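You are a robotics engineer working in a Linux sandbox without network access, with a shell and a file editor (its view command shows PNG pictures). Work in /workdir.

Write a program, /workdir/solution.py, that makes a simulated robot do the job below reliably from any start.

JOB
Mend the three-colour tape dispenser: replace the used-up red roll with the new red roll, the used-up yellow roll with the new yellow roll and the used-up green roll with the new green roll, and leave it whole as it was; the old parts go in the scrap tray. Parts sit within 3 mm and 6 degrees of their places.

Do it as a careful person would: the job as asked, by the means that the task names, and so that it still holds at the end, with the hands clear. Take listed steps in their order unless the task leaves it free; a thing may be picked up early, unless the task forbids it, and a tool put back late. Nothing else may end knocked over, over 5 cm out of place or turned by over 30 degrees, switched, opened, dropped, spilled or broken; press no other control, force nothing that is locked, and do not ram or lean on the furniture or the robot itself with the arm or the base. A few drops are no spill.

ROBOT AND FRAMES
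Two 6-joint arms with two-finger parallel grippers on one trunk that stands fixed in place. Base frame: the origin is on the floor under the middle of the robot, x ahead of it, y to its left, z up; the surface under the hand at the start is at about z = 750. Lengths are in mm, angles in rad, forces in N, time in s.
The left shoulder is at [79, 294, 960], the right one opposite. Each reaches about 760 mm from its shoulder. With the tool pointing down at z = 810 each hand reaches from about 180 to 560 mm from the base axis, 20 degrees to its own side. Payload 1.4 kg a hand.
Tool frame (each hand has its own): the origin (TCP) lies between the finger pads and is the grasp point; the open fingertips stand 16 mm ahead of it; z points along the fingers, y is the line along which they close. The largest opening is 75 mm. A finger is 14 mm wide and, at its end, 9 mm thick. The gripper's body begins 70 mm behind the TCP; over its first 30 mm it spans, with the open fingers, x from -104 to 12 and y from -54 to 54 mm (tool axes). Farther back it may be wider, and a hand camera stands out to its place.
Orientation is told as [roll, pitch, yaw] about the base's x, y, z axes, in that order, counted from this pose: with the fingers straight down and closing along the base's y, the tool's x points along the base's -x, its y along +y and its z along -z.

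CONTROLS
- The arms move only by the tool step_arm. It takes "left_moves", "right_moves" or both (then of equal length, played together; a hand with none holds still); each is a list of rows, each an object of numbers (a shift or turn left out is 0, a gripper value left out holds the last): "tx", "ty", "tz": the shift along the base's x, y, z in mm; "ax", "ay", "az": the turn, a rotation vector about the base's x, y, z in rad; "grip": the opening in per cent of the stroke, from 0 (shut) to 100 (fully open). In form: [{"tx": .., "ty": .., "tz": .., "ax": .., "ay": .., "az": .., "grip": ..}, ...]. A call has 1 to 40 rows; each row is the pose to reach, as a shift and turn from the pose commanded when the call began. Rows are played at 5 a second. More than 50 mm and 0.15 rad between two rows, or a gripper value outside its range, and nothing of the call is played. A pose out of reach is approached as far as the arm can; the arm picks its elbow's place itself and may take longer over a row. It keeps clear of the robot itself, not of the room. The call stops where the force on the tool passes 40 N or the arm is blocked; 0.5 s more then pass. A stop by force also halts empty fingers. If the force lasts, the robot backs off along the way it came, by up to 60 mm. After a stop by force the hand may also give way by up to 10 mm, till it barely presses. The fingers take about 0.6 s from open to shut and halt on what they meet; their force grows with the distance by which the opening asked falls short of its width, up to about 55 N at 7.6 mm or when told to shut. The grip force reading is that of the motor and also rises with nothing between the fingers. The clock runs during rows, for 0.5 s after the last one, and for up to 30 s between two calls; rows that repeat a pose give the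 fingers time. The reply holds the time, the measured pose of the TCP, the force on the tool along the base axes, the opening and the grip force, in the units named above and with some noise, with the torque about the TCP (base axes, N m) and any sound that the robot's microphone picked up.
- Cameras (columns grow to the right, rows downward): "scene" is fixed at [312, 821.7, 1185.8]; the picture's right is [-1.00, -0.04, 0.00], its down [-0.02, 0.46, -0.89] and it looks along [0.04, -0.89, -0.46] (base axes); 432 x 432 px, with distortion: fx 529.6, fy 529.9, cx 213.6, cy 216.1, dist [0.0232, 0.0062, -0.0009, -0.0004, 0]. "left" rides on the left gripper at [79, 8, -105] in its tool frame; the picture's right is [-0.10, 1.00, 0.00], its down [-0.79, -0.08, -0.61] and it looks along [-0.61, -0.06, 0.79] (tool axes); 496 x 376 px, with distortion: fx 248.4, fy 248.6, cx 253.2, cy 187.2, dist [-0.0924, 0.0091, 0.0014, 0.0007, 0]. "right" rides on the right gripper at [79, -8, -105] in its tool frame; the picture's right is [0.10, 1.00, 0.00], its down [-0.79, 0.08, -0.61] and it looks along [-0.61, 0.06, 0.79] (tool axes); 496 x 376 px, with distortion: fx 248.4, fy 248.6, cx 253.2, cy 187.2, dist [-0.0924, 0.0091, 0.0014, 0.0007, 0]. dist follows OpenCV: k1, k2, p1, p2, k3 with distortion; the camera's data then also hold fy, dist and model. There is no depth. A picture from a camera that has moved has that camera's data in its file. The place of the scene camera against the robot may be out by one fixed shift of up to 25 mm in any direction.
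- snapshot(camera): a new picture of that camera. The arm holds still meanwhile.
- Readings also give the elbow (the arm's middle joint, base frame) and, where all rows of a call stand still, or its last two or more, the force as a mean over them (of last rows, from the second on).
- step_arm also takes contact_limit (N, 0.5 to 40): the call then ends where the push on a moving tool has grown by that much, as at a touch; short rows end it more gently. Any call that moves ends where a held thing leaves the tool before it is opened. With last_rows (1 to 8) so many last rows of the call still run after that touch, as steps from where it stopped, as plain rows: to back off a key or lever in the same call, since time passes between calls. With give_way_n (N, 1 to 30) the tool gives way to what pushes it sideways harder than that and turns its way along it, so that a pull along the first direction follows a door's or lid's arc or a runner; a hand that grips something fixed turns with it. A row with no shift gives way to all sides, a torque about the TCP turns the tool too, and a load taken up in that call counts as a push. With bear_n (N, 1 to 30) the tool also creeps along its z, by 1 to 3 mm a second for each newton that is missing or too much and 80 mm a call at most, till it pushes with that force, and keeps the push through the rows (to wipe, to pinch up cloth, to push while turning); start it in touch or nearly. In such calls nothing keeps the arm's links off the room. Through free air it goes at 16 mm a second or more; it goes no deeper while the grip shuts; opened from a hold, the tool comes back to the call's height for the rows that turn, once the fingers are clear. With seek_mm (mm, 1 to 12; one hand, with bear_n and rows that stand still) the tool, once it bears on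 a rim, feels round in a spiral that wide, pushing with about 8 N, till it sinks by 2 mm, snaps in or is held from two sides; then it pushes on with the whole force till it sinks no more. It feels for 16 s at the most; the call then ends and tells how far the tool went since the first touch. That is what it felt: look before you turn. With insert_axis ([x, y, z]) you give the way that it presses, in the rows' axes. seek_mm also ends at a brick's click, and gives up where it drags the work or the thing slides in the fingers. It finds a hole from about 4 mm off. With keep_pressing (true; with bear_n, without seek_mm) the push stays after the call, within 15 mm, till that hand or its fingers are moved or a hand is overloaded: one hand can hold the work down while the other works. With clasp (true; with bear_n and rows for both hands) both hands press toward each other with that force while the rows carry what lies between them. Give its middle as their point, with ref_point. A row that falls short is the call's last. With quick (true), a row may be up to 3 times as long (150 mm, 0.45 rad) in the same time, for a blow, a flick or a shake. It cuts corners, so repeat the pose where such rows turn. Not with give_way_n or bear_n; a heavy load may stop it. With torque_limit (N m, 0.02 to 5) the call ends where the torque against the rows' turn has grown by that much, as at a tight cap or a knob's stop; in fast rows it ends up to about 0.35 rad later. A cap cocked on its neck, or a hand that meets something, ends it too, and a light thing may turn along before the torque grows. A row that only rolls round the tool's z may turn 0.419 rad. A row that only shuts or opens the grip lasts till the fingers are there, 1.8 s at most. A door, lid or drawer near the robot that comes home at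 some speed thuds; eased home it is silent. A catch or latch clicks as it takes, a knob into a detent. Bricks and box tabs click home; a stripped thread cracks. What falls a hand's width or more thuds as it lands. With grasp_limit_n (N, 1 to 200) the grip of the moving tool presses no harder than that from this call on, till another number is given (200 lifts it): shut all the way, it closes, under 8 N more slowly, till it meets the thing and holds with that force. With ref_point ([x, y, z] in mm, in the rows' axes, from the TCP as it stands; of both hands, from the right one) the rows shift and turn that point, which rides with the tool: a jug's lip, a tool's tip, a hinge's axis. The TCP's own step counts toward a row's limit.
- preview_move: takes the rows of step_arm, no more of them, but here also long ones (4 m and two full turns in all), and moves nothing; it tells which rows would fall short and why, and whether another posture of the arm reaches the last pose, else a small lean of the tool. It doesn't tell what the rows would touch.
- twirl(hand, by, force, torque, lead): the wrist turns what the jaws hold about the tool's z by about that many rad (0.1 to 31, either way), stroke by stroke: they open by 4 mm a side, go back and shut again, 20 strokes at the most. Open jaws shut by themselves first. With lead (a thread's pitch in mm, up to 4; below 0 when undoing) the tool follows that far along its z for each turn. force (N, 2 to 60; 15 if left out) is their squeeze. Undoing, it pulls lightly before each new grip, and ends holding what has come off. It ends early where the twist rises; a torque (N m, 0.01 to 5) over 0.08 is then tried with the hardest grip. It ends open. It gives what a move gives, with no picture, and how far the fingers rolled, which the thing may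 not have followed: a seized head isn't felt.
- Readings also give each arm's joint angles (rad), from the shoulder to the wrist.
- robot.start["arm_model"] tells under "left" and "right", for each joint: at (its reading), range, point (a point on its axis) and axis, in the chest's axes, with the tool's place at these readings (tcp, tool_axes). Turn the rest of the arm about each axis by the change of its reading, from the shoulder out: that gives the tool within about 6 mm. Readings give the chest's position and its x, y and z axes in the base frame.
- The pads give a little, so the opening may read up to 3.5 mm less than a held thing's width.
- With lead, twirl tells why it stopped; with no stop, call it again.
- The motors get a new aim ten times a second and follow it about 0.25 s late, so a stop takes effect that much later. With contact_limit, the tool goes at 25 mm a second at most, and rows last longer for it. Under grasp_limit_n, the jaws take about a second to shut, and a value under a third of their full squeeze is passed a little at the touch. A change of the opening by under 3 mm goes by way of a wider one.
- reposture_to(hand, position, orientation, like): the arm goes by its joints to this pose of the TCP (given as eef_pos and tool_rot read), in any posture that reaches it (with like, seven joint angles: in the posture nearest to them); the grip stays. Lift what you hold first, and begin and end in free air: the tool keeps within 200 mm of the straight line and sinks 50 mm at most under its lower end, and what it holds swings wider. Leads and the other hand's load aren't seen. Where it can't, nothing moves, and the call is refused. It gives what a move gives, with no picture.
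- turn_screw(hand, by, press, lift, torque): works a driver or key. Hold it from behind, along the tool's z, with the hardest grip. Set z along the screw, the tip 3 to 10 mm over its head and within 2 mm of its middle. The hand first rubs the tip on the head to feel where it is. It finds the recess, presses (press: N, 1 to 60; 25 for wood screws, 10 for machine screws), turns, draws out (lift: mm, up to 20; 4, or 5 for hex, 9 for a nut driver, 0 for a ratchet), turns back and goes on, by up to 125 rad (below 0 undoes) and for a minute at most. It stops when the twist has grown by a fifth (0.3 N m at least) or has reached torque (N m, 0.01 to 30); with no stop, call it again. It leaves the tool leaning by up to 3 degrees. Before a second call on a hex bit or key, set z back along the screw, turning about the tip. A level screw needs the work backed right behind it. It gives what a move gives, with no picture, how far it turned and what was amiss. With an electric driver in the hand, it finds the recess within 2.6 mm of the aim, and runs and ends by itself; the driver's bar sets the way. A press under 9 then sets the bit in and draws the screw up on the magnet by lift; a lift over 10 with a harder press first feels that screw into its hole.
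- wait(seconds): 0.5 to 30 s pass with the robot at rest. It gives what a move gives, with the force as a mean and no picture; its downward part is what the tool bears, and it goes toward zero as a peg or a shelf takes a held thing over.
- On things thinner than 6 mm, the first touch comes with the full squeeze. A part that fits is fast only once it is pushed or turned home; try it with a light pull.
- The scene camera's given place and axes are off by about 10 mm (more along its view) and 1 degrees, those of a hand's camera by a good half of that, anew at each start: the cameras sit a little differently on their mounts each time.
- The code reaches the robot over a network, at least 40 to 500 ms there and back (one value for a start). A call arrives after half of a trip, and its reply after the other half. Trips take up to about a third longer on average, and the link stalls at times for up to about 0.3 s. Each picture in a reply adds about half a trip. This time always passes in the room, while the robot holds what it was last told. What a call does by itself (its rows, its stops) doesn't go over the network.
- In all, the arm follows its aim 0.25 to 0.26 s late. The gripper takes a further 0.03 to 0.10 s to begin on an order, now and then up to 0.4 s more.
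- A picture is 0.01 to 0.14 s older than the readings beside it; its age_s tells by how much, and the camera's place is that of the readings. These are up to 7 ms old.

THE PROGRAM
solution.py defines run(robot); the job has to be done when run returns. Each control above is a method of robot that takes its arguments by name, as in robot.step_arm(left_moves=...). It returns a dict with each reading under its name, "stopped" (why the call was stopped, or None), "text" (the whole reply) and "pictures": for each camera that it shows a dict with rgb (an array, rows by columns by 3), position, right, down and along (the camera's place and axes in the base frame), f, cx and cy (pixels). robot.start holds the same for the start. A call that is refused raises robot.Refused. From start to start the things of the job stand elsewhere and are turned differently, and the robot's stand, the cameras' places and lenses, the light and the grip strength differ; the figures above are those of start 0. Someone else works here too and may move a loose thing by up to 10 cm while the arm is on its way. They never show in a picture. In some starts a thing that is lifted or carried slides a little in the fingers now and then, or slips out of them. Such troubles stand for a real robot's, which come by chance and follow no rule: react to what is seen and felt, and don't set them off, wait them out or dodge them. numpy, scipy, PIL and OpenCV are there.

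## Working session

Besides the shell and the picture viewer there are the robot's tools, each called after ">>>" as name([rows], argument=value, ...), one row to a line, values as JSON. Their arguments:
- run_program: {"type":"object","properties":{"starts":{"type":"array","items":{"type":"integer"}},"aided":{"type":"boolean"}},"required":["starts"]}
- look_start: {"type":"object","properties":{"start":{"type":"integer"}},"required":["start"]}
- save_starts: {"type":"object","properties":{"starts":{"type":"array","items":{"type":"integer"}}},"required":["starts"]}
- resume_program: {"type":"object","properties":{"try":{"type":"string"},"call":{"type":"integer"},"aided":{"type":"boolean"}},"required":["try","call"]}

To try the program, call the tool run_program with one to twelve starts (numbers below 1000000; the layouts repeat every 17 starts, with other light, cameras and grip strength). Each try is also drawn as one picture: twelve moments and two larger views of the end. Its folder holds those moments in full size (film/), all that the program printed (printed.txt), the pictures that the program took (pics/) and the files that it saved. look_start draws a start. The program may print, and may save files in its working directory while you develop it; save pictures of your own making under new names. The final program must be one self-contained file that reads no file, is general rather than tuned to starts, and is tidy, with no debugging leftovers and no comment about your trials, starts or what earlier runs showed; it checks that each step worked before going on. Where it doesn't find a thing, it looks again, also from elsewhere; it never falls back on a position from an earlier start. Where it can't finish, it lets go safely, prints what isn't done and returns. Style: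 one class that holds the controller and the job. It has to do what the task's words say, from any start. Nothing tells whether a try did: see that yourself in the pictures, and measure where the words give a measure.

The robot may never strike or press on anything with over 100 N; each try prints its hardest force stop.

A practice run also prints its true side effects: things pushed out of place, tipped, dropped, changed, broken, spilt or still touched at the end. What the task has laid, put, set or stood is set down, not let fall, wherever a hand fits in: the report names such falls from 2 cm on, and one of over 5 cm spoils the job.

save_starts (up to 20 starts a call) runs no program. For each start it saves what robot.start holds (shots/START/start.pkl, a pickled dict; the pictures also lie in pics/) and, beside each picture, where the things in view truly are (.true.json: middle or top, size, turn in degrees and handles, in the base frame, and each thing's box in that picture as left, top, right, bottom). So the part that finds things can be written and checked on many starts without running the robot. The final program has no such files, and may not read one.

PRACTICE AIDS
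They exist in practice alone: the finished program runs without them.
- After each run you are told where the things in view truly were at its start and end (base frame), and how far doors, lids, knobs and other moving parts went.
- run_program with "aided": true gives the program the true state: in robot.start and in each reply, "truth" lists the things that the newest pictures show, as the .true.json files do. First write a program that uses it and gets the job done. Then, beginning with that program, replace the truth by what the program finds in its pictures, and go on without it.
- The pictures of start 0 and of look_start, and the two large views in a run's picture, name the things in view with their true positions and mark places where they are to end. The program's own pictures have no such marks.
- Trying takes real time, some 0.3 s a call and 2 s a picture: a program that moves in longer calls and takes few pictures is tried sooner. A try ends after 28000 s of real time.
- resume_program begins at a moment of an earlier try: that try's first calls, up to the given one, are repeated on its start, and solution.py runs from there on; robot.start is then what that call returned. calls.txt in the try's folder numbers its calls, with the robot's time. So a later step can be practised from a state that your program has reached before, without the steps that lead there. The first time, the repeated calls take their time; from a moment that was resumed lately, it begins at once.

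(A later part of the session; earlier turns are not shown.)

```bash
cd /workdir; cat src/a_geometry.py src/b_vision.py
```

```text
"""Change the three rolls of a three-colour tape dispenser with two arms."""
from collections import Counter
from contextlib import suppress
from functools import lru_cache
from itertools import chain, islice, product
from types import SimpleNamespace as Record

import cv2
import numpy as np
from scipy.spatial import ConvexHull
from scipy.spatial.transform import Rotation

# Lengths are in mm. Poses are 4 x 4 matrices. Rolls, cores and spindles have their axis along
# their own x, which points from the spindle's nose to its collar. The dispenser's frame has its
# origin in the middle spindle, x along the spindles, y toward the cutters and z up.
COLOURS = ("red", "yellow", "green")
BAY = {"red": 54.0, "yellow": 0.0, "green": -54.0}
TABLE = 750.0
AXLE_HEIGHT = 45.0
ROLL, CORE, BORE, HALF = 27.0, 17.0, 13.0, 9.5
DRUM, COLLAR, NOSE, SPINDLE, PIN = 12.5, 15.0, 15.5, 18.5, 24.5
TRAY = Record(half=np.array([85.0, 65.0]), floor=4.0, rim=25.0)
STROKE = 75.0
X, Y, Z = np.eye(3)
SIDE = {"left": 1, "right": -1}


# ---------------------------------------------------------------------------------- geometry

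def unit(v):
    v = np.asarray(v, float)
    return v / np.maximum(np.linalg.norm(v, axis=-1, keepdims=True), 1e-9)


def norm(v):
    return float(np.linalg.norm(v))


def turn(vector):
    return cv2.Rodrigues(np.asarray(vector, float))[0]


def turn_of(matrix):
    return Rotation.from_matrix(matrix[:3, :3]).as_rotvec()


def pose(rotation=np.eye(3), at=(0, 0, 0)):
    T = np.eye(4)
    T[:3, :3], T[:3, 3] = rotation, at
    return T


def shift(vector):
    return pose(at=vector)


def spin(axis, degrees):
    return pose(turn(unit(axis) * np.radians(degrees)))


def inverse(T):
    return pose(T[:3, :3].T, -T[:3, :3].T @ T[:3, 3])


def apply(T, points):
    return np.asarray(points, float) @ T[:3, :3].T + T[:3, 3]


def axis_pose(at, axis, up):
    """The pose at a point with its x along the axis and its z as near to `up` as can be."""
    x = unit(axis)
    z = unit(up - x * (x @ up))
    return pose(np.c_[x, np.cross(z, x), z], at)


def blend(A, B, share):
    rotation = turn(turn_of(B @ inverse(A)) * share) @ A[:3, :3]
    return pose(rotation, A[:3, 3] + (B[:3, 3] - A[:3, 3]) * share)


def difference(A, B):
    """The shift and the turn that lead from B to A."""
    return np.r_[A[:3, 3] - B[:3, 3], turn_of(A @ inverse(B))]


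def apart(A, B):
    """The distance and the angle (rad) between two poses."""
    return norm(A[:3, 3] - B[:3, 3]), norm(turn_of(A @ inverse(B)))


def angle(a, b):
    return float(np.degrees(np.arccos(np.clip(unit(a) @ unit(b), -1, 1))))


def lattice(*spans):
    axes = [np.arange(-int(reach / step), int(reach / step) + 1) * step for reach, step in spans]
    return np.stack(np.meshgrid(*axes, indexing="ij"), -1).reshape(-1, len(axes))


def solid(corners, grow=0.0):
    """A convex body as rows of planes (n, d), with n.p + d < 0 inside."""
    planes = np.unique(ConvexHull(np.asarray(corners, float)).equations.round(5), axis=0)
    return planes - [0, 0, 0, grow]


def box(low, high):
    return np.r_[np.c_[np.eye(3), -np.asarray(high, float)], np.c_[-np.eye(3), low]]


def cylinder(radius, start, end, grow=0.0, sides=20):
    t = np.arange(sides) * 2 * np.pi / sides
    mantle = np.c_[np.zeros(sides), np.cos(t), np.sin(t), np.full(sides, -radius)]
    return np.r_[mantle, [[-1, 0, 0, start], [1, 0, 0, -end]]] - [0, 0, 0, grow]


def moved(T, solids):
    back = inverse(T)
    return [planes @ back for planes in solids]


def clearance(points, solids):
    """About the least distance between the points and the solids; below zero inside."""
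    return min([(points @ s[:, :3].T + s[:, 3]).max(1).min() for s in solids], default=999.0)


def entry(points, planes):
    """At which share of its way from the origin each point's ray enters a solid; infinite if never."""
    slope = points @ planes[:, :3].T
    slope = np.where(np.abs(slope) < 1e-9, 1e-9, slope)
    shares = -planes[:, 3] / slope
    enters = np.where(slope < 0, shares, 0).max(1)
    return np.where(enters < np.where(slope > 0, shares, np.inf).min(1), enters, np.inf)


# -------------------------------------------------------------------------------- kinematics

def make_arm(model, chest):
    """An arm that turns, bends three times in an upright plane, leans out of it and rolls."""
    used = [i for i, axis in enumerate(model["axis"]) if norm(axis) > 0.5]
    u, _, vt = np.linalg.svd(np.array(model["tool_axes"]).T)
    points, axes = apply(chest, model["point"])[used], unit(np.array(model["axis"])[used] @ chest[:3, :3].T)
    tool = chest @ pose(u @ vt, model["tcp"])
    wrist = points[5] + axes[5] * ((points[4] - points[5]) @ axes[5])
    flat, sense = unit((wrist - points[0]) * (1, 1, 0)) + 1j * Z, -np.sign(axes[0][2])
    arm = Record(used=used, zero=np.array(model["at"])[used], range=np.array(model["range"])[used],
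                 points=points, axes=axes, tool=tool, wrist=apply(inverse(tool), wrist),
                 shoulder=(points[1] - points[0]) @ flat, links=np.abs(np.diff(points[1:4] @ flat)),
                 offset=(wrist - points[3]) @ flat / (sense * axes[4] @ flat),
                 senses=np.array([sense, 1, 1, 1, sense, sense]))
    arm.start = link_angles(arm, tool)
    return arm


def link_angles(arm, T):
    """The joints' angles, but for their zeros, at one or many poses of the tool."""
    x, z = T[..., :3, 0], T[..., :3, 2]
    wrist = T[..., :3, :3] @ arm.wrist + T[..., :3, 3] - arm.points[0]
    out = unit(wrist * (1, 1, 0))
    across, flat = np.cross(Z, out), out + 1j * Z
    ahead = unit(np.cross(z, across))
    hand, (upper, fore) = (ahead * flat).sum(-1), arm.links
    span = (wrist * flat).sum(-1) - arm.shoulder - arm.offset * hand
    bend = np.arccos(np.clip((upper ** 2 + abs(span) ** 2 - fore ** 2) / (2 * upper * abs(span)), -1, 1))
    first = np.angle(span) + bend
    second = np.angle(span - upper * np.exp(1j * first))
    return np.stack([-np.arctan2(out[..., 1], out[..., 0]), -first, first - second, second - np.angle(hand),
                     np.arcsin(np.clip((z * across).sum(-1), -1, 1)),
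                     np.arctan2((np.cross(ahead, x) * z).sum(-1), -(ahead * x).sum(-1))], -1)


def solve(arm, T):
    """The joint angles for one or many poses of the tool."""
    q, middle = arm.zero + arm.senses * (link_angles(arm, T) - arm.start), arm.range.mean(1)
    return (q - middle + np.pi) % (2 * np.pi) - np.pi + middle


def margin(arm, q):
    """How far (rad) joint angles are from their limits and from a straight elbow."""
    return np.minimum(np.minimum(q - arm.range[:, 0], arm.range[:, 1] - q).min(-1), q[..., 2] - 0.4)


def forward(arm, q):
    """The tool's pose, and a point and the direction of each joint's axis."""
    R, t, points, axes = np.eye(3), np.zeros(3), [], []
    for point, axis, change in zip(arm.points, arm.axes, q - arm.zero):
        points.append(R @ point + t)
        axes.append(R @ axis)
        R = R @ turn(axis * change)
        t = points[-1] - R @ point
    return pose(R, t) @ arm.tool, np.array(points), np.array(axes)


def joint_loads(arm, q):
    """A rough guess of the torque (N m) that the arm's weight puts on each joint."""
    T, points, axes = forward(arm, q)
    masses = [(1, points[1:3].mean(0), 1.2), (2, points[2:4].mean(0), 1.0),
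              (3, points[3:5].mean(0), 0.45), (5, apply(T, (-40, 0, -120)), 1.0)]
    return np.array([sum(axes[j] @ np.cross(at - points[j], -Z * 9.81e-3 * mass)
                         for link, at, mass in masses if link >= j) for j in range(6)])


def joint_errors(terms, loads):
    """True less read joint angles: an offset, a sag under load and the play taken up by it."""
    offset, sag, play = np.reshape(terms, (3, 6))
    return offset + sag * loads + play * np.tanh(loads / 0.1)


# ------------------------------------------------------------------- fitting edges in pictures
# A model maps the eye's place (in the model's frame) to its edges and its solids. Edges are four
# arrays: points, directions, the way to the edge's inner side, and the change of colour that is
# expected on going there (zero for any).

LIGHT, DARK, ANY = np.ones(3) / 3, -np.ones(3) / 3, np.zeros(3)
HUE = {"red": np.array([0.8, -0.6, -0.2]), "yellow": np.array([0.4, 0.3, -0.7]),
       "green": np.array([-0.7, 0.8, -0.1])}


def make_view(picture):
    u, _, vt = np.linalg.svd(np.c_[picture["right"], picture["down"], picture["along"]])
    image = np.asarray(picture["rgb"], np.float32)
    sample = image[:int(0.45 * len(image))].reshape(-1, 3)
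    return Record(image=image * (120 / max(np.percentile(sample.mean(1), 70), 40)),
                  camera=pose(u @ vt, picture["position"]), solids=[], slopes={},
                  focal=np.array([picture["f"], picture.get("fy", picture["f"])]),
                  centre=np.array([picture["cx"], picture["cy"]]),
                  dist=np.array(picture.get("dist", np.zeros(5)), float))


def project(view, points):
    depth = np.maximum(points[..., 2], 1.0)
    x, y = points[..., 0] / depth, points[..., 1] / depth
    k1, k2, p1, p2, k3 = view.dist
    r = np.minimum(x * x + y * y, 3.0)
    bent = [x * k + 2 * p1 * x * y + p2 * (r + 2 * x * x), y * k + p1 * (r + 2 * y * y) + 2 * p2 * x * y]
    return np.stack(bent, -1) * view.focal + view.centre


def on_level(view, pixels, height):
    """Where the rays of the pixels meet a level plane, in the base frame."""
    K = np.array([[view.focal[0], 0, view.centre[0]], [0, view.focal[1], view.centre[1]], [0, 0, 1]])
    flat = cv2.undistortPoints(np.asarray(pixels, float).reshape(-1, 1, 2), K, view.dist)[:, 0]
    rays = np.c_[flat, np.ones(len(flat))] @ view.camera[:3, :3].T
    eye = view.camera[:3, 3]
    return eye + rays * ((height - eye[2]) / np.minimum(rays[:, 2:], -1e-3))


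def in_sight(view, points, solids=(), border=4):
    """The pixels of points given in the camera's frame, and which of them can be seen."""
    pixels = project(view, points)
    size = np.array(view.image.shape[1::-1])
    seen = (points[:, 2] > 20) & (pixels > border).all(1) & (pixels < size - 1 - border).all(1)
    for planes in [*solids, *view.solids]:
        seen[seen] = entry(points[seen], planes) >= 1
    return pixels, seen


def visible_edges(view, model, T):
    (points, along, inward, change), solids = model(inverse(T)[:3, 3])
    pixels, seen = in_sight(view, apply(T, points), moved(T, solids))
    points, along, inward, change, pixels = (a[seen] for a in (points, along, inward, change, pixels))
    normals = unit(project(view, apply(T, points + 0.1 * along)) - pixels)[:, ::-1] * [-1, 1]
    inside = project(view, apply(T, points + 0.1 * inward)) - pixels
    return points, pixels, normals * np.where((inside * normals).sum(1) < 0, -1, 1)[:, None], change


def edge_strength(step, change):
    return np.where(np.abs(change).sum(-1) > 0, (step * change).sum(-1), np.abs(step).mean(-1))


def search_edges(view, pixels, normals, change, reach):
    """The offsets and strengths of the four best edges along each normal."""
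    offsets = np.arange(-reach - 1.5, reach + 1.51, 0.5)
    profile = 0
    for aside in (-1, 0, 1):
        at = (pixels + aside * normals[:, ::-1] * [-1, 1])[:, None] + normals[:, None] * offsets[:, None]
        profile += cv2.remap(view.image, at.astype(np.float32), None, cv2.INTER_LINEAR,
                             borderMode=cv2.BORDER_REPLICATE) / 3
    step = (profile[:, 4:] + profile[:, 3:-1] - profile[:, 1:-3] - profile[:, :-4]) / 2
    strength = edge_strength(step, change[:, None])
    a, b, c = strength[:, :-2], strength[:, 1:-1], strength[:, 2:]
    peaks = np.where((b > a) & (b >= c) & (b > 3), b, 0)
    places = offsets[3:-3] + np.clip(0.25 * (a - c) / np.minimum(a - 2 * b + c, -1e-6), -0.5, 0.5)
    best = np.argsort(-peaks, 1)[:, :4]
    return np.take_along_axis(places, best, 1), np.take_along_axis(peaks, best, 1)


def track(view, model, start, slack, play, reaches=(5, 3, 2), prior=None):
    """Refine a pose (camera frame) that is known to about `slack` mm and `play` rad."""
    T, prior = start, start if prior is None else prior
    stiffness = np.diag(1 / np.repeat([slack, play], 3) ** 2)
    for reach in reaches:
        points, pixels, normals, change = visible_edges(view, model, T)
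        if len(points) < 12:
            return Record(T=T, score=0.0, count=0)
        offsets, strength = search_edges(view, pixels, normals, change, reach)
        aims, rows = (pixels * normals).sum(1)[:, None] + offsets, np.arange(len(points))
        for k in range(6):
            sigma = max(0.5, 0.5 * reach * 0.75 ** k)
            placed = apply(T, points)
            pixels = project(view, placed)
            misses = aims - (pixels * normals).sum(1)[:, None]
            weights = np.minimum(strength / 25, 1) / (1 + (misses / sigma) ** 2) ** 2
            pick = weights.argmax(1)
            miss, weight = misses[rows, pick], weights[rows, pick] / (2 * sigma) ** 2
            G = np.stack([((project(view, placed + e / 20) - pixels) * normals).sum(1) * 20
                          for e in np.eye(3)], 1)
            J = np.c_[G, np.cross(placed - T[:3, 3], G)]
            H = J.T @ (J * weight[:, None]) + stiffness
            step = np.linalg.solve(H, J.T @ (weight * miss) + stiffness @ difference(prior, T))
            T = pose(turn(step[3:]) @ T[:3, :3], T[:3, 3] + step[:3])
    good = (np.abs(miss) < 1) & (strength[rows, pick] > 5)
    return Record(T=T, score=good.mean(), count=good.sum(), spread=np.linalg.inv(H),
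                  pixels=pixels, good=good)


def sweep(view, model, T, slack, keep, rough=False):
    """The poses within `slack` mm at which the model's edges lie best on the picture's, with scores."""
    points, _, normals, change = visible_edges(view, model, T)
    if len(points) < 12:
        return []
    size = max(norm(T[:3, 3]), 50) / view.focal[0]
    step = max(1.5 * size, slack / (5 if rough else 12))
    shifts = lattice((0 if rough else slack, max(4 * step, slack / 3)), (slack, step), (slack, step))
    shifts = apply(axis_pose((0, 0, 0), T[:3, 3], Y), shifts)
    blur = 1.5 if step < 2 * size else 2.5
    if blur not in view.slopes:
        soft = cv2.GaussianBlur(view.image, (0, 0), blur) * blur / 3.2
        view.slopes[blur] = np.dstack([cv2.Sobel(soft, -1, 1, 0), cv2.Sobel(soft, -1, 0, 1)])
    few = np.unique(np.linspace(0, len(points) - 1, 100).astype(int))
    pixels = np.rint(project(view, apply(T, points[few]) + shifts[:, None])).astype(int)
    pixels = np.clip(pixels, 0, np.array(view.image.shape[1::-1]) - 1)
    either = ~change[few].any(1)
    weights = normals[few, :, None] * np.where(either[:, None], LIGHT, change[few])[:, None]
    strength = np.einsum("spk,pk->sp", view.slopes[blur][pixels[..., 1], pixels[..., 0]], weights.reshape(-1, 6))
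    scores = np.clip(np.where(either, abs(strength), strength) / 20, -0.3, 1).sum(1) / (len(few) + 20)
    found = []
    for _ in range(keep):
        best = scores.argmax()
        found.append(Record(T=shift(shifts[best]) @ T, score=scores[best]))
        scores[np.abs(pixels - pixels[best]).max((1, 2)) < 3 * blur] = -1
    return found


def fit(view, model, guess, slack, play, keep=3):
    """Find a model within `slack` mm of a guessed pose in the camera's frame."""
    starts = [guess] + [start.T for start in sweep(view, model, guess, slack, keep)]
    fits = [track(view, model, T, slack, play, prior=guess) for T in starts]
    return max(fits, key=lambda f: f.count * f.score)
```

```bash
cd /workdir; cat src/c_models.py src/d_find.py
```

```text
# ------------------------------------------------------------------------ shapes of the things

def lines(items, step, trim=1.0):
    """Edges along straight lines, each given as start, end, inner side and change of colour."""
    rows = []
    for start, end, inward, change in items:
        start, span = np.array(start, float), np.subtract(end, start)
        count = max(1, round((norm(span) - 2 * trim) / step) + 1)
        for t in np.linspace(trim, norm(span) - trim, count + 2)[1:-1]:
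            rows.append([start + unit(span) * t, unit(span), inward, change])
    return tuple(np.array(rows, float).reshape(-1, 4, 3).transpose(1, 0, 2))


def arc(eye, radius, place, inward, change, facing=(-1.0, 1.0)):
    """Edges on a circle round x where the mantle faces the eye so much; inward is (x, radial)."""
    t = np.linspace(0, 2 * np.pi, int(3.2 * radius), endpoint=False)
    out = np.c_[np.zeros(len(t)), np.cos(t), np.sin(t)]
    toward = (unit(eye - out * radius - X * place) * out).sum(1)
    out = out[(toward > facing[0]) & (toward < facing[1])]
    return (out * radius + X * place, np.cross(X, out), out * inward[1] + X * inward[0],
            np.tile(change, (len(out), 1)))


def flanks(eye, radius, start, end, change):
    """The two straight edges in a cylinder's outline."""
    distance, items = np.hypot(eye[1], eye[2]), []
    for side in (-1, 1) if distance > radius + 1 else ():
        t = np.arctan2(eye[2], eye[1]) + side * np.arccos(radius / distance)
        out = np.array([0, np.cos(t), np.sin(t)])
        items.append((out * radius + X * start, out * radius + X * end, -out, change))
    return lines(items, 2.0, 0.0)


def rims(eye, radius, start, end, change):
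    """The round edges in a cylinder's outline."""
    return [arc(eye, radius, place, (0, -1), change, (-1, -0.05)) if side * (eye[0] - place) > 0
            else arc(eye, radius, place, (-side, 0), change, (0.1, 1))
            for side, place in ((-1, start), (1, end))]


def joined(parts):
    return tuple(np.concatenate(arrays) for arrays in zip(*parts))


def parts_of(radius, spindle):
    """A new roll, a used-up core or a bare spindle as cylinders: radius, start, end and material.
    `spindle` tells how far a spindle stands out of its home in a ring; it is None without one."""
    parts = {ROLL: [(ROLL, -HALF, HALF, "tape"), (CORE, -HALF - 0.1, HALF + 0.1, "card")],
             CORE: [(CORE, -HALF, HALF, "card"), (CORE + 0.1, -3.2, 3.2, "tape")], DRUM: []}[radius]
    if spindle is None:
        return parts + [(BORE, -HALF - 0.2, HALF + 0.2, "air")]
    return parts + [(r, start + spindle, end + spindle, "black")
                    for r, start, end in ((DRUM, -NOSE, HALF), (COLLAR, HALF, SPINDLE), (2.5, -PIN, PIN))]


def round_model(colour, radius, spindle):
    """The edges of what `parts_of` describes."""
    hue, parts = HUE[colour], parts_of(radius, spindle)
    solids = [cylinder(r, start, end, -0.4) for r, start, end, _ in parts[:1] + parts[1 + (radius > DRUM):]]

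    def model(eye):
        face, outline, edges = np.sign(eye[0]) * HALF, hue if radius == ROLL else ANY, []
        if radius > DRUM:
            edges += rims(eye, radius, -HALF, HALF, outline) + [flanks(eye, radius, -HALF, HALF, outline)]
        if radius == ROLL:
            edges.append(arc(eye, CORE, face, (0, 1), hue * 0.5 + DARK * 0.7))
        if radius == CORE:
            edges += [arc(eye, CORE, side * 3.2, (-side, 0), hue + DARK * 0.36, (0.12, 1)) for side in (-1, 1)]
        if spindle is None:
            edges.append(arc(eye, BORE, face, (0, 1), LIGHT))
        else:
            drum, collar = ((*part[:3], DARK) for part in parts[-3:-1])
            edges += [rims(eye, *drum)[0], flanks(eye, *drum), flanks(eye, *collar), rims(eye, *collar)[1]]
        return joined(edges), solids
    return model


def dispenser_shape():
    half, base, slot = 7.35, -30.7, 3.7
    outer = 81 + half
    wall = [(-46.5, -8.8), (-25, 12), (-7.9, 12), (7.9, 12), (24, 12), (50, -0.3)]
    brow, foot = np.array([0, 84.8, -0.3]), np.array([0, 97.3, base])
    items, solids = [], []
    for x in (-81, -27, 27, 81):
        for side in (-1, 1):
            face = x + side * half
            items += [((face, *wall[k]), (face, *wall[k + 1]), -side * X, LIGHT if abs(face) < 85 else ANY)
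                      for k in (0, 1, 3, 4)]
            items.append(((x - half, side * 7.9, 12), (x + half, side * 7.9, 12), side * Y, LIGHT))
        for outline in ([(-46.5, base), *wall[:3], (-slot, 5.4), (-slot, base)],
                        [(slot, base), (slot, 5.4), *wall[3:], (50, base)],
                        [(-slot, base), (slot, base), (slot, -2.5), (-slot, -2.5)]):
            solids.append(solid([(x + side * half, *p) for p in outline for side in (-1, 1)], -0.4))
    front = [(50, base), wall[-1], brow[1:], foot[1:]]
    solids.append(solid([(side * outer, *p) for p in front for side in (-1, 1)], -0.4))
    for colour, x in BAY.items():
        items.append(((x - 27 + half, *wall[-1]), (x + 27 - half, *wall[-1]), Y, LIGHT))
        left, right, hue = X * (x - 13.9), X * (x + 13.9), HUE[colour]
        for a, b in ((np.array([0, 54, -0.3]), np.array([0, 72, -0.3])),
                     (brow + (foot - brow) * 0.22 + Y * 0.3, brow + (foot - brow) * 0.77 + Y * 0.3)):
            items += [(a + left, a + right, b - a, hue), (b + left, b + right, a - b, hue),
                      (a + left, b + left, X, hue), (a + right, b + right, -X, hue)]
    for side in (-1, 1):
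        items.append(((side * outer, -46.5, base), foot + side * outer * X, Z, LIGHT))
        items.append(((side * outer, *wall[-1]), brow + side * outer * X, -side * X, ANY))
    items.append((foot - outer * X, foot + outer * X, Z, LIGHT))
    return lines(items, 4.0, 0.0), solids + [box((-89.5, -54, -AXLE_HEIGHT), (89.5, 100, base - 1))]


DISPENSER_EDGES, DISPENSER_SOLIDS = dispenser_shape()
LABELS = [(0, 63, 0), (0, 91, -15)]
FINGER = [(6.5, 15, 2.7), (-6.4, 15, 2.7), (6.5, -12, 7.5), (-25.5, -12, 7.5), (6.5, -48, 22.4),
          (-38, -30, 10), (6.5, -62, 24), (-62, -48, 14), (-100, -62, 14)]


def finger_model(width):
    """The outline of both fingers as their own camera sees it; FINGER holds x, z and thickness."""
    items = []
    for side in (-1, 1):
        def at(x, z, thick):
            return np.array([x, side * (width / 2 + thick), z])
        tip, heel = at(6.5, 15, 0), at(-6.4, 15, 0)
        items += [(tip, at(*FINGER[0]), -Z, DARK), (at(*FINGER[0]), at(*FINGER[2]), -side * Y, DARK),
                  (at(*FINGER[2]), at(6.5, -43, 20.3), -side * Y, DARK), (tip, heel, side * Y, DARK),
                  (heel, at(-32, -21, 0), side * Y, DARK)]
    edges = joined([lines(items, 2.0, 0.5), lines(items[::5], 0.4, 0.6)])
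    return lambda eye: (edges, [])


def hand_parts(width):
    """The corners of a hand's two fingers, body, wrist and camera, in the tool's frame."""
    fingers = [np.array([(x, side * (width / 2 + k * thick), z) for x, z, thick in FINGER for k in (0, 1)])
               for side in (-1, 1)]
    corners = np.array([(x, y, z) for x in (-1, 1) for y in (-1, 1) for z in (-1, 1)])
    return fingers + [corners * half + middle for half, middle in (
        ((58, 56, 19), (-46, 0, -81)), ((34, 34, 55), (-45, 0, -155)), ((58, 19, 15), (46, 0, -116)))]


@lru_cache(None)
def hand_shape(width):
    """A hand's convex parts, and points along their edges that are densest at the fingertips."""
    parts, points = hand_parts(width), []
    for finger in parts[:2]:
        for a, b in ((0, 2), (0, 12), (1, 5), (2, 16), (3, 17), (5, 13), (3, 7), (7, 17)):
            points.append(finger[a] + np.outer(np.linspace(0, 1, 14 if a < 4 < b else 5) ** 2, finger[b] - finger[a]))
    points += [part.mean(0) + lattice((1, 0.5), (1, 1), (1, 1)) * np.ptp(part, axis=0) / 2 for part in parts[2:]]
    body = parts[2].mean(0) + lattice((1, 0.2), (1, 0.2), (1, 1)) * np.ptp(parts[2], axis=0) / 2
    return Record(solids=[solid(part) for part in parts], points=np.concatenate(points), body=body)


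def hand_solids(width, grow=0.0):
    return [planes - [0, 0, 0, grow] for planes in hand_shape(round(width)).solids]


def hand_points(width=STROKE):
    return hand_shape(round(width)).points


def bodies_apart(A, B):
    """How far the bodies of two hands are from where the robot itself would keep them apart."""
    shape = hand_shape(STROKE)
    return min(clearance(apply(T, shape.body), shape.solids[2:3]) for T in (inverse(A) @ B, inverse(B) @ A)) - 21


def hands_apart(A, width, B, other_width):
    """The clearance between two hands."""
    return min(clearance(apply(inverse(B) @ A, hand_points(width)), hand_solids(other_width)),
               clearance(apply(inverse(A) @ B, hand_points(other_width)), hand_solids(width)), bodies_apart(A, B))


def nominal_camera(hand):
    right, along = unit([-0.0975 * SIDE[hand], 0.9952, 0]), np.array([-0.6091, -0.0596 * SIDE[hand], 0.7908])
    along = unit(along - right * (along @ right))
    return pose(np.c_[right, np.cross(along, right), along], (79.2, 7.7 * SIDE[hand], -104.3))


def in_hand(tilt, along, depth):
    """A thing's pose in the tool's frame: its axis is `tilt` degrees off the way back along the
    fingers, and the point `along` its axis lies `depth` ahead of the TCP."""
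    axis = np.array([-np.sin(np.radians(tilt)), 0, -np.cos(np.radians(tilt))])
    return axis_pose(Z * depth - axis * along, axis, np.cross(axis, Y))


TRUNK = [box((-150, -445, 780), (160, 445, 852)), box((0, 250, 850), (110, 350, 1050)),
         box((0, -350, 850), (110, -250, 1050))]


def in_side_walls(points, *places):
    """Which points are so far aside of the desk's middle and of these places that a wall may stand there."""
    ys = [place[1, 3] for place in places]
    low, high = min([-300] + ys) - 85, max([300] + ys) + 85
    return (points[:, 0] > 280) & (points[:, 2] < TABLE + 215) & ((points[:, 1] < low) | (points[:, 1] > high))


def make_thing(name, colour, radius, force, spindle):
    """`fast` tells whether a spindle has snapped into it; `hint`, where to look if its place is lost."""
    return Record(name=name, colour=colour, radius=radius, force=force, spindle=spindle,
                  fast=spindle is not None, place=None, hint=np.array([350, -250, TABLE]), missed=0, done=False)


def model_of(thing):
    return round_model(thing.colour, thing.radius, thing.spindle)


def solids_of(thing):
    return [cylinder(r, start, end, 1) for r, start, end, _ in parts_of(thing.radius, thing.spindle)]


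def resting_height(parts, axis):
    """How far a round thing's middle is above its lowest point."""
    return max(r * np.hypot(*axis[:2]) - min(start * axis[2], end * axis[2]) for r, start, end, _ in parts)


def girth(thing, grip):
    """The width of a thing where the pads meet it."""
    return 2 * (COLLAR if apply(inverse(grip), 10 * Z)[0] > HALF else thing.radius)


def from_side(grip):
    return abs(grip[2, 0]) < 0.68

# ------------------------------------------------------------------- finding things by colour

def tape_mask(view, colour):
    """Which pixels have one of the tapes' colours."""
    image = cv2.GaussianBlur(view.image, (0, 0), 0.8)
    level = image.mean(2)
    plain = (image.max(2) - image.min(2) < 0.3 * level) & (level > 60)
    if plain.any():
        image = image / unit(np.median(image[plain], 0))
    hue, saturation, value = cv2.split(cv2.cvtColor(np.float32(image / 441), cv2.COLOR_RGB2HSV))
    middle, spread, least = {"red": (0, 16, 0.42), "yellow": (46, 12, 0.55), "green": (135, 28, 0.38)}[colour]
    return (np.abs((hue - middle + 180) % 360 - 180) < spread) & (saturation > least) & (value > 0.1)


def colour_blobs(view, colour):
    """The middles and areas of the patches of one of the tapes' colours."""
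    _, _, stats, middles = cv2.connectedComponentsWithStats(np.uint8(tape_mask(view, colour)))
    return [(middle, stat[4]) for middle, stat in zip(middles[1:], stats[1:]) if stat[4] >= 10]


def on_desk(point):
    return 120 < point[0] < 760 and abs(point[1]) < 620


def dispenser_guesses(view):
    """Poses of the dispenser that rows of red, yellow and green patches suggest."""
    guesses = []
    for _, ahead, height in (*LABELS, (0, 0, 10)):
        spots = {}
        for colour in COLOURS:
            pixels = [middle for middle, _ in colour_blobs(view, colour)]
            places = on_level(view, pixels, TABLE + AXLE_HEIGHT + height) if pixels else []
            spots[colour] = [p for p in places if on_desk(p)]
        for red in spots["red"]:
            for green in spots["green"]:
                middle = (red + green) / 2
                if abs(norm(red - green) - 108) < 22 and any(norm(p - middle) < 12 for p in spots["yellow"]):
                    guess = axis_pose(middle, red - green, Z) @ shift((0, -ahead, -height))
                    if all(apart(guess, other)[0] > 10 for other in guesses):
                        guesses.append(guess)
    return guesses


def patches(view, thing):
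    """Places, just above the desk, of patches that have the colour and about the size of a thing."""
    if thing.radius == DRUM:
        grey, seen = top_view(view, CELLS, TABLE + DRUM, np.log(view.image.mean(2) + 15))
        grey = np.where(seen, grey, np.log(135))
        contrast = cv2.GaussianBlur(grey, (0, 0), 6) - cv2.GaussianBlur(grey, (0, 0), 2)
        peaks = (contrast == cv2.dilate(contrast, np.ones((7, 7)))) & (contrast > 0.15) & seen
        return [np.r_[cell, TABLE + DRUM] for cell in CELLS[peaks] if on_desk(cell)]
    places, (least, most) = [], (300, 5500) if thing.radius == ROLL else (25, 500)
    for middle, area in colour_blobs(view, thing.colour):
        place = on_level(view, middle, TABLE + DRUM)[0]
        if on_desk(place) and least < area * (norm(place - view.camera[:3, 3]) / view.focal[0]) ** 2 < most:
            places.append(place)
    return places


def paint_match(view, masks, parts, T):
    """The share of a round thing's visible surface that looks like the material it should be."""
    rays = T[:3, 3] + lattice((42, 2), (42, 2), (0, 1))
    shares = np.array([entry(rays, planes) for planes in moved(T, [cylinder(*part[:3]) for part in parts])])
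    hit = np.isfinite(shares.min(0))
    pixels, seen = in_sight(view, rays[hit] * shares.min(0)[hit, None])
    columns, rows = np.rint(pixels[seen]).astype(int).T
    agrees = np.array([masks[part[3]] for part in parts])[shares.argmin(0)[hit][seen], rows, columns]
    return agrees.sum() / (len(agrees) + 5)


def paint_masks(view, colour):
    tape, grey = tape_mask(view, colour), view.image.mean(2)
    return {"tape": cv2.dilate(np.uint8(tape), np.ones((3, 3))) > 0, "card": ~tape & (grey > 50),
            "black": ~tape & (grey < 70), "air": ~tape}


def top_view(view, cells, height, image):
    """An image of the view sampled at the cells of a level plane, and which cells it shows."""
    points = np.c_[cells.reshape(-1, 2), np.full(cells[..., 0].size, height)]
    pixels, seen = in_sight(view, apply(inverse(view.camera), points))
    pixels = pixels.reshape(cells.shape).astype(np.float32)
    return cv2.remap(image, pixels, None, cv2.INTER_LINEAR), seen.reshape(cells.shape[:2])


def tray_edges():
    items = []
    for k in (0, 1):
        for side in (-1, 1):
            out, along = side * np.eye(3)[k], np.eye(3)[1 - k] * (TRAY.half[1 - k] - 14)
            for height in (2, TRAY.rim - 1):
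                middle = out * TRAY.half[k] + Z * height
                items.append((middle - along, middle + along, -out, DARK))
    return lines(items, 5.0)


def tray_model(eye, edges=tray_edges()):
    points, _, inward, _ = edges
    near_side = ((points - eye) * inward).sum(1) > 0
    outline = near_side == (points[:, 2] < TRAY.rim / 2)
    return tuple(a[outline] for a in edges), []


CELL = 4.0
CELLS = np.stack(np.meshgrid(np.arange(100, 780, CELL), np.arange(-640, 640, CELL), indexing="ij"), -1)


def tray_guesses(view):
    """Poses at which a dark patch of the scrap tray's size lies in lighter surroundings."""
    grey, seen = top_view(view, CELLS, TABLE + TRAY.rim / 2, view.image.mean(2))
    if seen.sum() < 1500:
        return []
    dark = np.where(seen, np.where(grey < 0.55 * np.percentile(grey[seen], 70), 1, -1), 0).astype(np.float32)
    offsets, found = lattice((140, CELL), (140, CELL)), []
    for degrees in range(0, 180, 10):
        local = offsets @ spin(Z, degrees)[:2, :2]
        beyond = (np.abs(local) - TRAY.half).max(1).reshape(71, 71)
        inner, outer = beyond < -6, (beyond > 14) & (beyond < 34)
        inside = cv2.filter2D(dark, -1, inner / np.float32(inner.sum()), borderType=cv2.BORDER_CONSTANT)
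        around = cv2.filter2D(dark, -1, outer / np.float32(outer.sum()), borderType=cv2.BORDER_CONSTANT)
        match = np.minimum(inside, -1.5 * around) + 0.3 * (inside - around)
        cell = np.unravel_index(match.argmax(), match.shape)
        found.append((match[cell], shift((*CELLS[cell], TABLE)) @ spin(Z, degrees)))
    return [T for match, T in sorted(found, key=lambda f: -f[0])[:3] if match > 0.6]


def desk_view(view, image):
    """An image of the view sampled at the desk's cells, and which of them it shows steeply enough."""
    (cells, seen), eye = top_view(view, CELLS, TABLE, image), view.camera[:3, 3]
    return cells, seen & cells_near(eye, 1.6 * (eye[2] - TABLE))


def sharp_cells(view):
    """Which cells of the desk a view shows, and on which it shows an edge that is no soft shadow."""
    fine, coarse = (cv2.GaussianBlur(view.image.mean(2), (0, 0), sigma) for sigma in (1, 2))
    sharpness, seen = desk_view(view, cv2.dilate(np.abs(fine - coarse) / (coarse + 20), np.ones((5, 5))))
    return cv2.erode(np.uint8(seen), np.ones((3, 3))) > 0, sharpness > 0.02


def bridged(cells):
    """Marked cells with the gaps in straight rows of them filled."""
    ends = [np.rint(7 * spin(Z, degrees)[:2, 0]).astype(int) for degrees in range(0, 180, 10)]
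    rulers = [cv2.line(np.zeros((15, 15), np.uint8), (7 - end).tolist(), (7 + end).tolist(), 1) for end in ends]
    return np.any([cv2.morphologyEx(np.uint8(cells), cv2.MORPH_CLOSE, ruler) for ruler in rulers], 0)


def bare_cells(view):
    """Which cells of the desk a view shows, and which of them look like its bare top."""
    soft = cv2.GaussianBlur(view.image, (0, 0), 1.3)
    slope = np.hypot(cv2.Sobel(soft, -1, 1, 0), cv2.Sobel(soft, -1, 0, 1)).max(2) / (8 * soft.mean(2) + 80)
    colour, seen = desk_view(view, soft)
    smooth = seen & (desk_view(view, slope)[0] < 0.018)
    sample = colour[smooth & (CELLS[..., 0] > 280) & (colour.mean(2) > 60)]
    if len(sample) < 200:
        return seen & False, seen & False
    ratio = colour / np.median(sample, 0)
    level = ratio.mean(2)
    return seen, smooth & (np.ptp(ratio, axis=2) < 0.16 * level) & (level > 0.62) & (level < 1.3)


def cells_near(point, radius):
    return np.linalg.norm(CELLS - point[:2], axis=2) < radius


def cell_of(points):
    index = np.rint((np.asarray(points)[..., :2] - CELLS[0, 0]) / CELL).astype(int)
    return tuple(np.moveaxis(np.clip(index, 0, np.array(CELLS.shape[:2]) - 1), -1, 0))
```

```bash
cd /workdir; cat src/e_robot.py
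```

```text
# ------------------------------------------------------------------------------------ the robot

REACH_MARGIN = 0.1
SAFE_HEIGHT = TABLE + 105
DOWN = np.diag([-1.0, 1.0, -1.0])
BACK = np.array([-0.42, 0.0, -0.91])
TERM_DOUBT = np.radians([2, 2, 2, 2, 2, 2, 0, 0.3, 0.4, 2, 2, 2, 0, 0, 0, 0.4, 0.4, 0.4])
STANDS_OUT = PIN - HALF
SPARE = 14
HOVER = 48
TRIES = 7
CORE_GRIPS = [in_hand(tilt, along, 9) for tilt, along in
              ((113, -1), (-67, -1), (119, 0), (-61, -2), (125, 2), (-55, -4), (106, -2), (-74, 1))]
ROLL_GRIPS = [in_hand(tilt, along, 9) for tilt, along in
              ((113, -1.5), (-67, 0.5), (119, -0.5), (-74, 3), (125, 1.5), (-61, -1), (106, -3.5), (-55, -3))]
DRUM_GRIPS = [in_hand(tilt, -6, 10) for tilt in (113, -67, 124, -56, 103, -77)]
TOP_GRIPS = [in_hand(tilt, 0, 12) for tilt in (15, 9, 24, 0, 31, -9, 38, -18)]
COLLAR_GRIPS = [in_hand(tilt, HALF, 16.7 + 0.135 * abs(tilt)) for tilt in (24, 17, 31, 9, 38, 0, -9)]
PUSH_GRIPS = [in_hand(17, SPINDLE, 16)]
ALL_AXES = [apply(spin(Z, heading) @ spin(Y, tilt), Z)
            for tilt, count in ((0, 1), (30, 8), (58, 12), (89.9, 16), (122, 12), (153, 8))
            for heading in np.arange(count) * 360 / count]
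ROLLED = np.array([spin(X, degrees) for degrees in range(0, 360, 5)])
IN_THE_AIR = np.array([shift((x, y, TABLE + 155)) @ spin(Z, heading) @ spin(Y, -rise)
                       for x in (330, 400) for y in (-130, -50, 30, 110)
                       for heading in range(0, 360, 15) for rise in (20, 40, 60)])


class Trouble(Exception):
    """A step did not go as it should."""


class Mender:
    """Both arms, what they know of the desk, and the job."""

    def __init__(self, robot):
        self.robot, start = robot, robot.start
        chest = pose(np.transpose(start["chest axes"]), start["chest position"])
        self.hands = [Record(name=name, arm=make_arm(start["arm_model"][name], chest), held=None,
                             lead=np.zeros(6), camera=nominal_camera(name), terms=slice(18 * k, 18 * k + 18))
                      for k, name in enumerate(SIDE)]
        self.left, self.right = self.hands
        self.left.other, self.right.other = self.right, self.left
        self.read(start)
        for hand in self.hands:
            hand.mount = inverse(hand.read) @ make_view(start["pictures"][hand.name]).camera
        # The joint errors of both arms and the dispenser's x, y and heading, with their covariance.
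        self.belief = np.zeros(39)
        self.doubt = np.diag(np.r_[TERM_DOUBT, TERM_DOUBT, 50, 50, 0.3] ** 2)
        self.dispenser = self.tray = None
        self.cores = {c: make_thing(f"used-up {c} roll", c, CORE, 12, 0) for c in COLOURS}
        self.rolls = {c: make_thing(f"new {c} roll", c, ROLL, 18, None) for c in COLOURS}
        self.spindles = {c: make_thing(f"spindle of the {c} roll", c, DRUM, 22, 0) for c in COLOURS}
        self.things = [*self.cores.values(), *self.rolls.values(), *self.spindles.values()]
        self.bays = dict(self.cores)
        # By the desk's cells: how surely bare it is, where close views show edges, where fingers met something.
        self.bare, self.edges, self.bumps = np.zeros((3, *CELLS.shape[:2]))
        self.sounds = ""

    # ---------------------------------------------------------------------------- moving

    def read(self, reply):
        for hand in self.hands:
            rotation = Rotation.from_euler("xyz", reply[hand.name + "_tool_rot"]).as_matrix() @ DOWN
            hand.read = pose(rotation, reply[hand.name + "_eef_pos"])
            hand.q, hand.width = solve(hand.arm, hand.read), reply[hand.name + "_gripper_width"]

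    def errors(self, hand, q):
        return joint_errors(self.belief[hand.terms], joint_loads(hand.arm, q))

    def tool(self, hand, q=None):
        """Where the tool truly is at these joint readings, as far as is known."""
        q = hand.q if q is None else q
        return forward(hand.arm, q + self.errors(hand, q))[0]

    def joints_for(self, hand, T):
        """The joint readings at which the tool truly has this pose, and their margin."""
        true = solve(hand.arm, T)
        q = true - self.errors(hand, true - self.errors(hand, true))
        return np.clip(q, *hand.arm.range.T), min(margin(hand.arm, true), margin(hand.arm, q))

    def reaches(self, hand, T, rise=0):
        """Whether the hand can have this pose and rise straight from it, clear of the trunk."""
        for height in np.linspace(0, rise, 3 if rise else 1):
            q, room = self.joints_for(hand, shift(Z * height) @ T)
            if room < REACH_MARGIN or not self.clear_of_trunk(hand, q):
                return False
        return True

    def clear_of_trunk(self, hand, q):
        return all(clearance(apply(T, hand_points()), TRUNK) > room
                   for T, room in ((forward(hand.arm, q)[0], 13), (self.tool(hand, q), 3)))

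    def send(self, hand, path, opening=None, **options):
        """Play poses, given as they are to be read, as rows."""
        base, count = hand.read, int(np.ceil(len(path) / np.ceil(len(path) / 20)))
        for first in range(0, len(path), count):
            rows = [dict(zip(("tx", "ty", "tz", "ax", "ay", "az"), difference(T, base).tolist()))
                    for T in path[first:first + count]]
            if opening is not None:
                rows[0]["grip"] = float(min(100, 100 * opening / STROKE))
            try:
                reply = self.robot.step_arm(**{hand.name + "_moves": rows}, **options)
            except self.robot.Refused as reason:
                raise Trouble(f"a move of the {hand.name} arm was refused: {reason}") from reason
            self.read(reply)
            self.sounds += str(reply.get("heard", ""))
            if reply["stopped"]:
                hand.lead = np.zeros(6)
                raise Trouble(f"the {hand.name} arm stopped: {reply['stopped']}")
            base = path[first:first + count][-1]
        if "out of reach" not in reply["text"]:
            hand.lead = hand.lead + difference(base, hand.read)

    def ease(self, hand):
        """Take back what the command has run ahead of a hand that something held up."""
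        lead = norm(hand.lead[:3])
        if lead > 11:
            backs = np.linspace(0, hand.lead * (5 / lead - 1), int(max(lead / 20, norm(hand.lead[3:]) / 0.1)) + 2)
            self.send(hand, [pose(turn(back[3:]) @ hand.read[:3, :3], hand.read[:3, 3] + back[:3]) for back in backs[1:]])

    def line(self, hand, T, step=15, opening=None):
        """Move straight to a true pose."""
        goal = forward(hand.arm, self.joints_for(hand, T)[0])[0]
        distance, turning = apart(hand.read, goal)
        count = int(max(distance / step, turning / 0.1)) + 1
        self.send(hand, [blend(hand.read, goal, (k + 1) / count) for k in range(count)], opening)

    def settle(self, hand, T, within=1.0, tries=4):
        """Work off what the joints' friction leaves of the way; tell whether that succeeded."""
        share, before = 1.0, np.zeros(3)
        for _ in range(tries):
            miss = difference(T, self.tool(hand))[:3]
            if norm(miss) < within:
                break
            share, before = share / 2 if miss @ before < 0 else share, miss
            self.line(hand, blend(self.tool(hand), T, share), 3)
        return apart(self.tool(hand), T)[0] < within + 2

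    def approach(self, hand, T, gaps, way=Z):
        """Come toward a pose from one side, mending the course at each gap and never going back."""
        for gap in gaps:
            left = (self.tool(hand)[:3, 3] - T[:3, 3]) @ way
            self.line(hand, shift(way * min(gap, left)) @ T, 4 + max(gap, 0) / 5)

    def withdraw(self, hand, way=Z, distance=50):
        self.ease(hand)
        self.line(hand, shift(way * distance) @ self.tool(hand), 10)

    def lowest(self, hand, T):
        return min(apply(T, hand_points())[:, 2].min(), apply(T, Z * 15)[2] - (30 if hand.held else 0))

    def joint_path(self, hand, stops):
        """Joint readings from stop to stop, near enough to each other for rows."""
        path = []
        for a, b in zip(stops, stops[1:]):
            poses = [forward(hand.arm, q)[0] for q in np.linspace(a, b, 13)]
            steps = np.array([apart(A, B) for A, B in zip(poses, poses[1:])])
            path += list(np.linspace(a, b, int(12 * (steps / (32 if hand.held else 42, 0.13)).max()) + 2)[1:])
        return path

    def travel(self, hand, T, opening=None):
        """Go to a pose by the joints, above everything on the desk."""
        now = self.tool(hand)
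        if norm(now[:2, 3] - T[:2, 3]) < 25 and apart(now, T)[1] < 0.6:
            return self.line(hand, T, 25, opening)
        goal, room = self.joints_for(hand, T)
        if room < 0:
            raise Trouble(f"a place is out of the {hand.name} arm's reach")
        for extra in (0, 25, 50, 80, 120):
            stops = []
            for end, q in ((now, hand.q), (T, goal)):
                rise = max(0, SAFE_HEIGHT - self.lowest(hand, end)) + extra
                outward = (end[:3, 3] - hand.arm.points[0]) * (1, 1, 0)
                way = Z + unit(outward) * np.interp(norm(outward), (230, 280, 460, 540), (0.4, 0, 0, -0.5))
                stops.append(self.joints_for(hand, shift(way * rise) @ end)[0] if rise else q)
            way = [(q, self.tool(hand, q)) for q in np.linspace(*stops, 10)]
            walled = [in_side_walls(apply(P, hand_points()), now, T).sum() for _, P in way]
            if max(walled) <= max(walled[0], walled[-1]) and all(
                    self.lowest(hand, P) > SAFE_HEIGHT - 12 and self.clear_of_trunk(hand, q) for q, P in way):
                break
        path = self.joint_path(hand, [hand.q, *stops, goal])
        self.send(hand, [forward(hand.arm, q)[0] for q in path], opening)
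        if not self.settle(hand, T, 12, 2):
            raise Trouble(f"the {hand.name} hand did not get where it should")
        hand.lead = np.zeros(6)

    def park(self, hand):
        side = SIDE[hand.name]
        T = shift((300, 400 * side, 990)) @ spin(Z, 20 * side) @ pose(DOWN) @ spin(Y, -10)
        if apart(self.tool(hand), T)[0] > 30:
            self.travel(hand, T)

    def open(self, hand, opening):
        self.ease(hand)
        hand.held = None
        self.send(hand, [hand.read], opening)

    def shut(self, hand, force, width):
        """Grip gently, and tell by the opening whether the fingers hold something of this width."""
        self.send(hand, [hand.read], 0, grasp_limit_n=force)
        return -3.5 < hand.width - width < 0.6

    def take(self, hand, thing, place):
        """Note that the hand holds a thing which was at this place."""
        hand.held, hand.gripped = thing, hand.width
        hand.holds = self.between_pads(inverse(self.tool(hand)) @ place, True)
        thing.place, thing.done = None, False
        if self.bays[thing.colour] is thing:
            self.bays[thing.colour] = None

    @staticmethod
    def between_pads(T, centred=False):
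        """The nearest pose that the pads allow to a round thing, with its y along the tool's."""
        axis = T[:3, 0] * (1, 0, 1)
        return axis_pose(T[:3, 3] * (1, not centred, 1), axis, np.cross(axis, Y))
```

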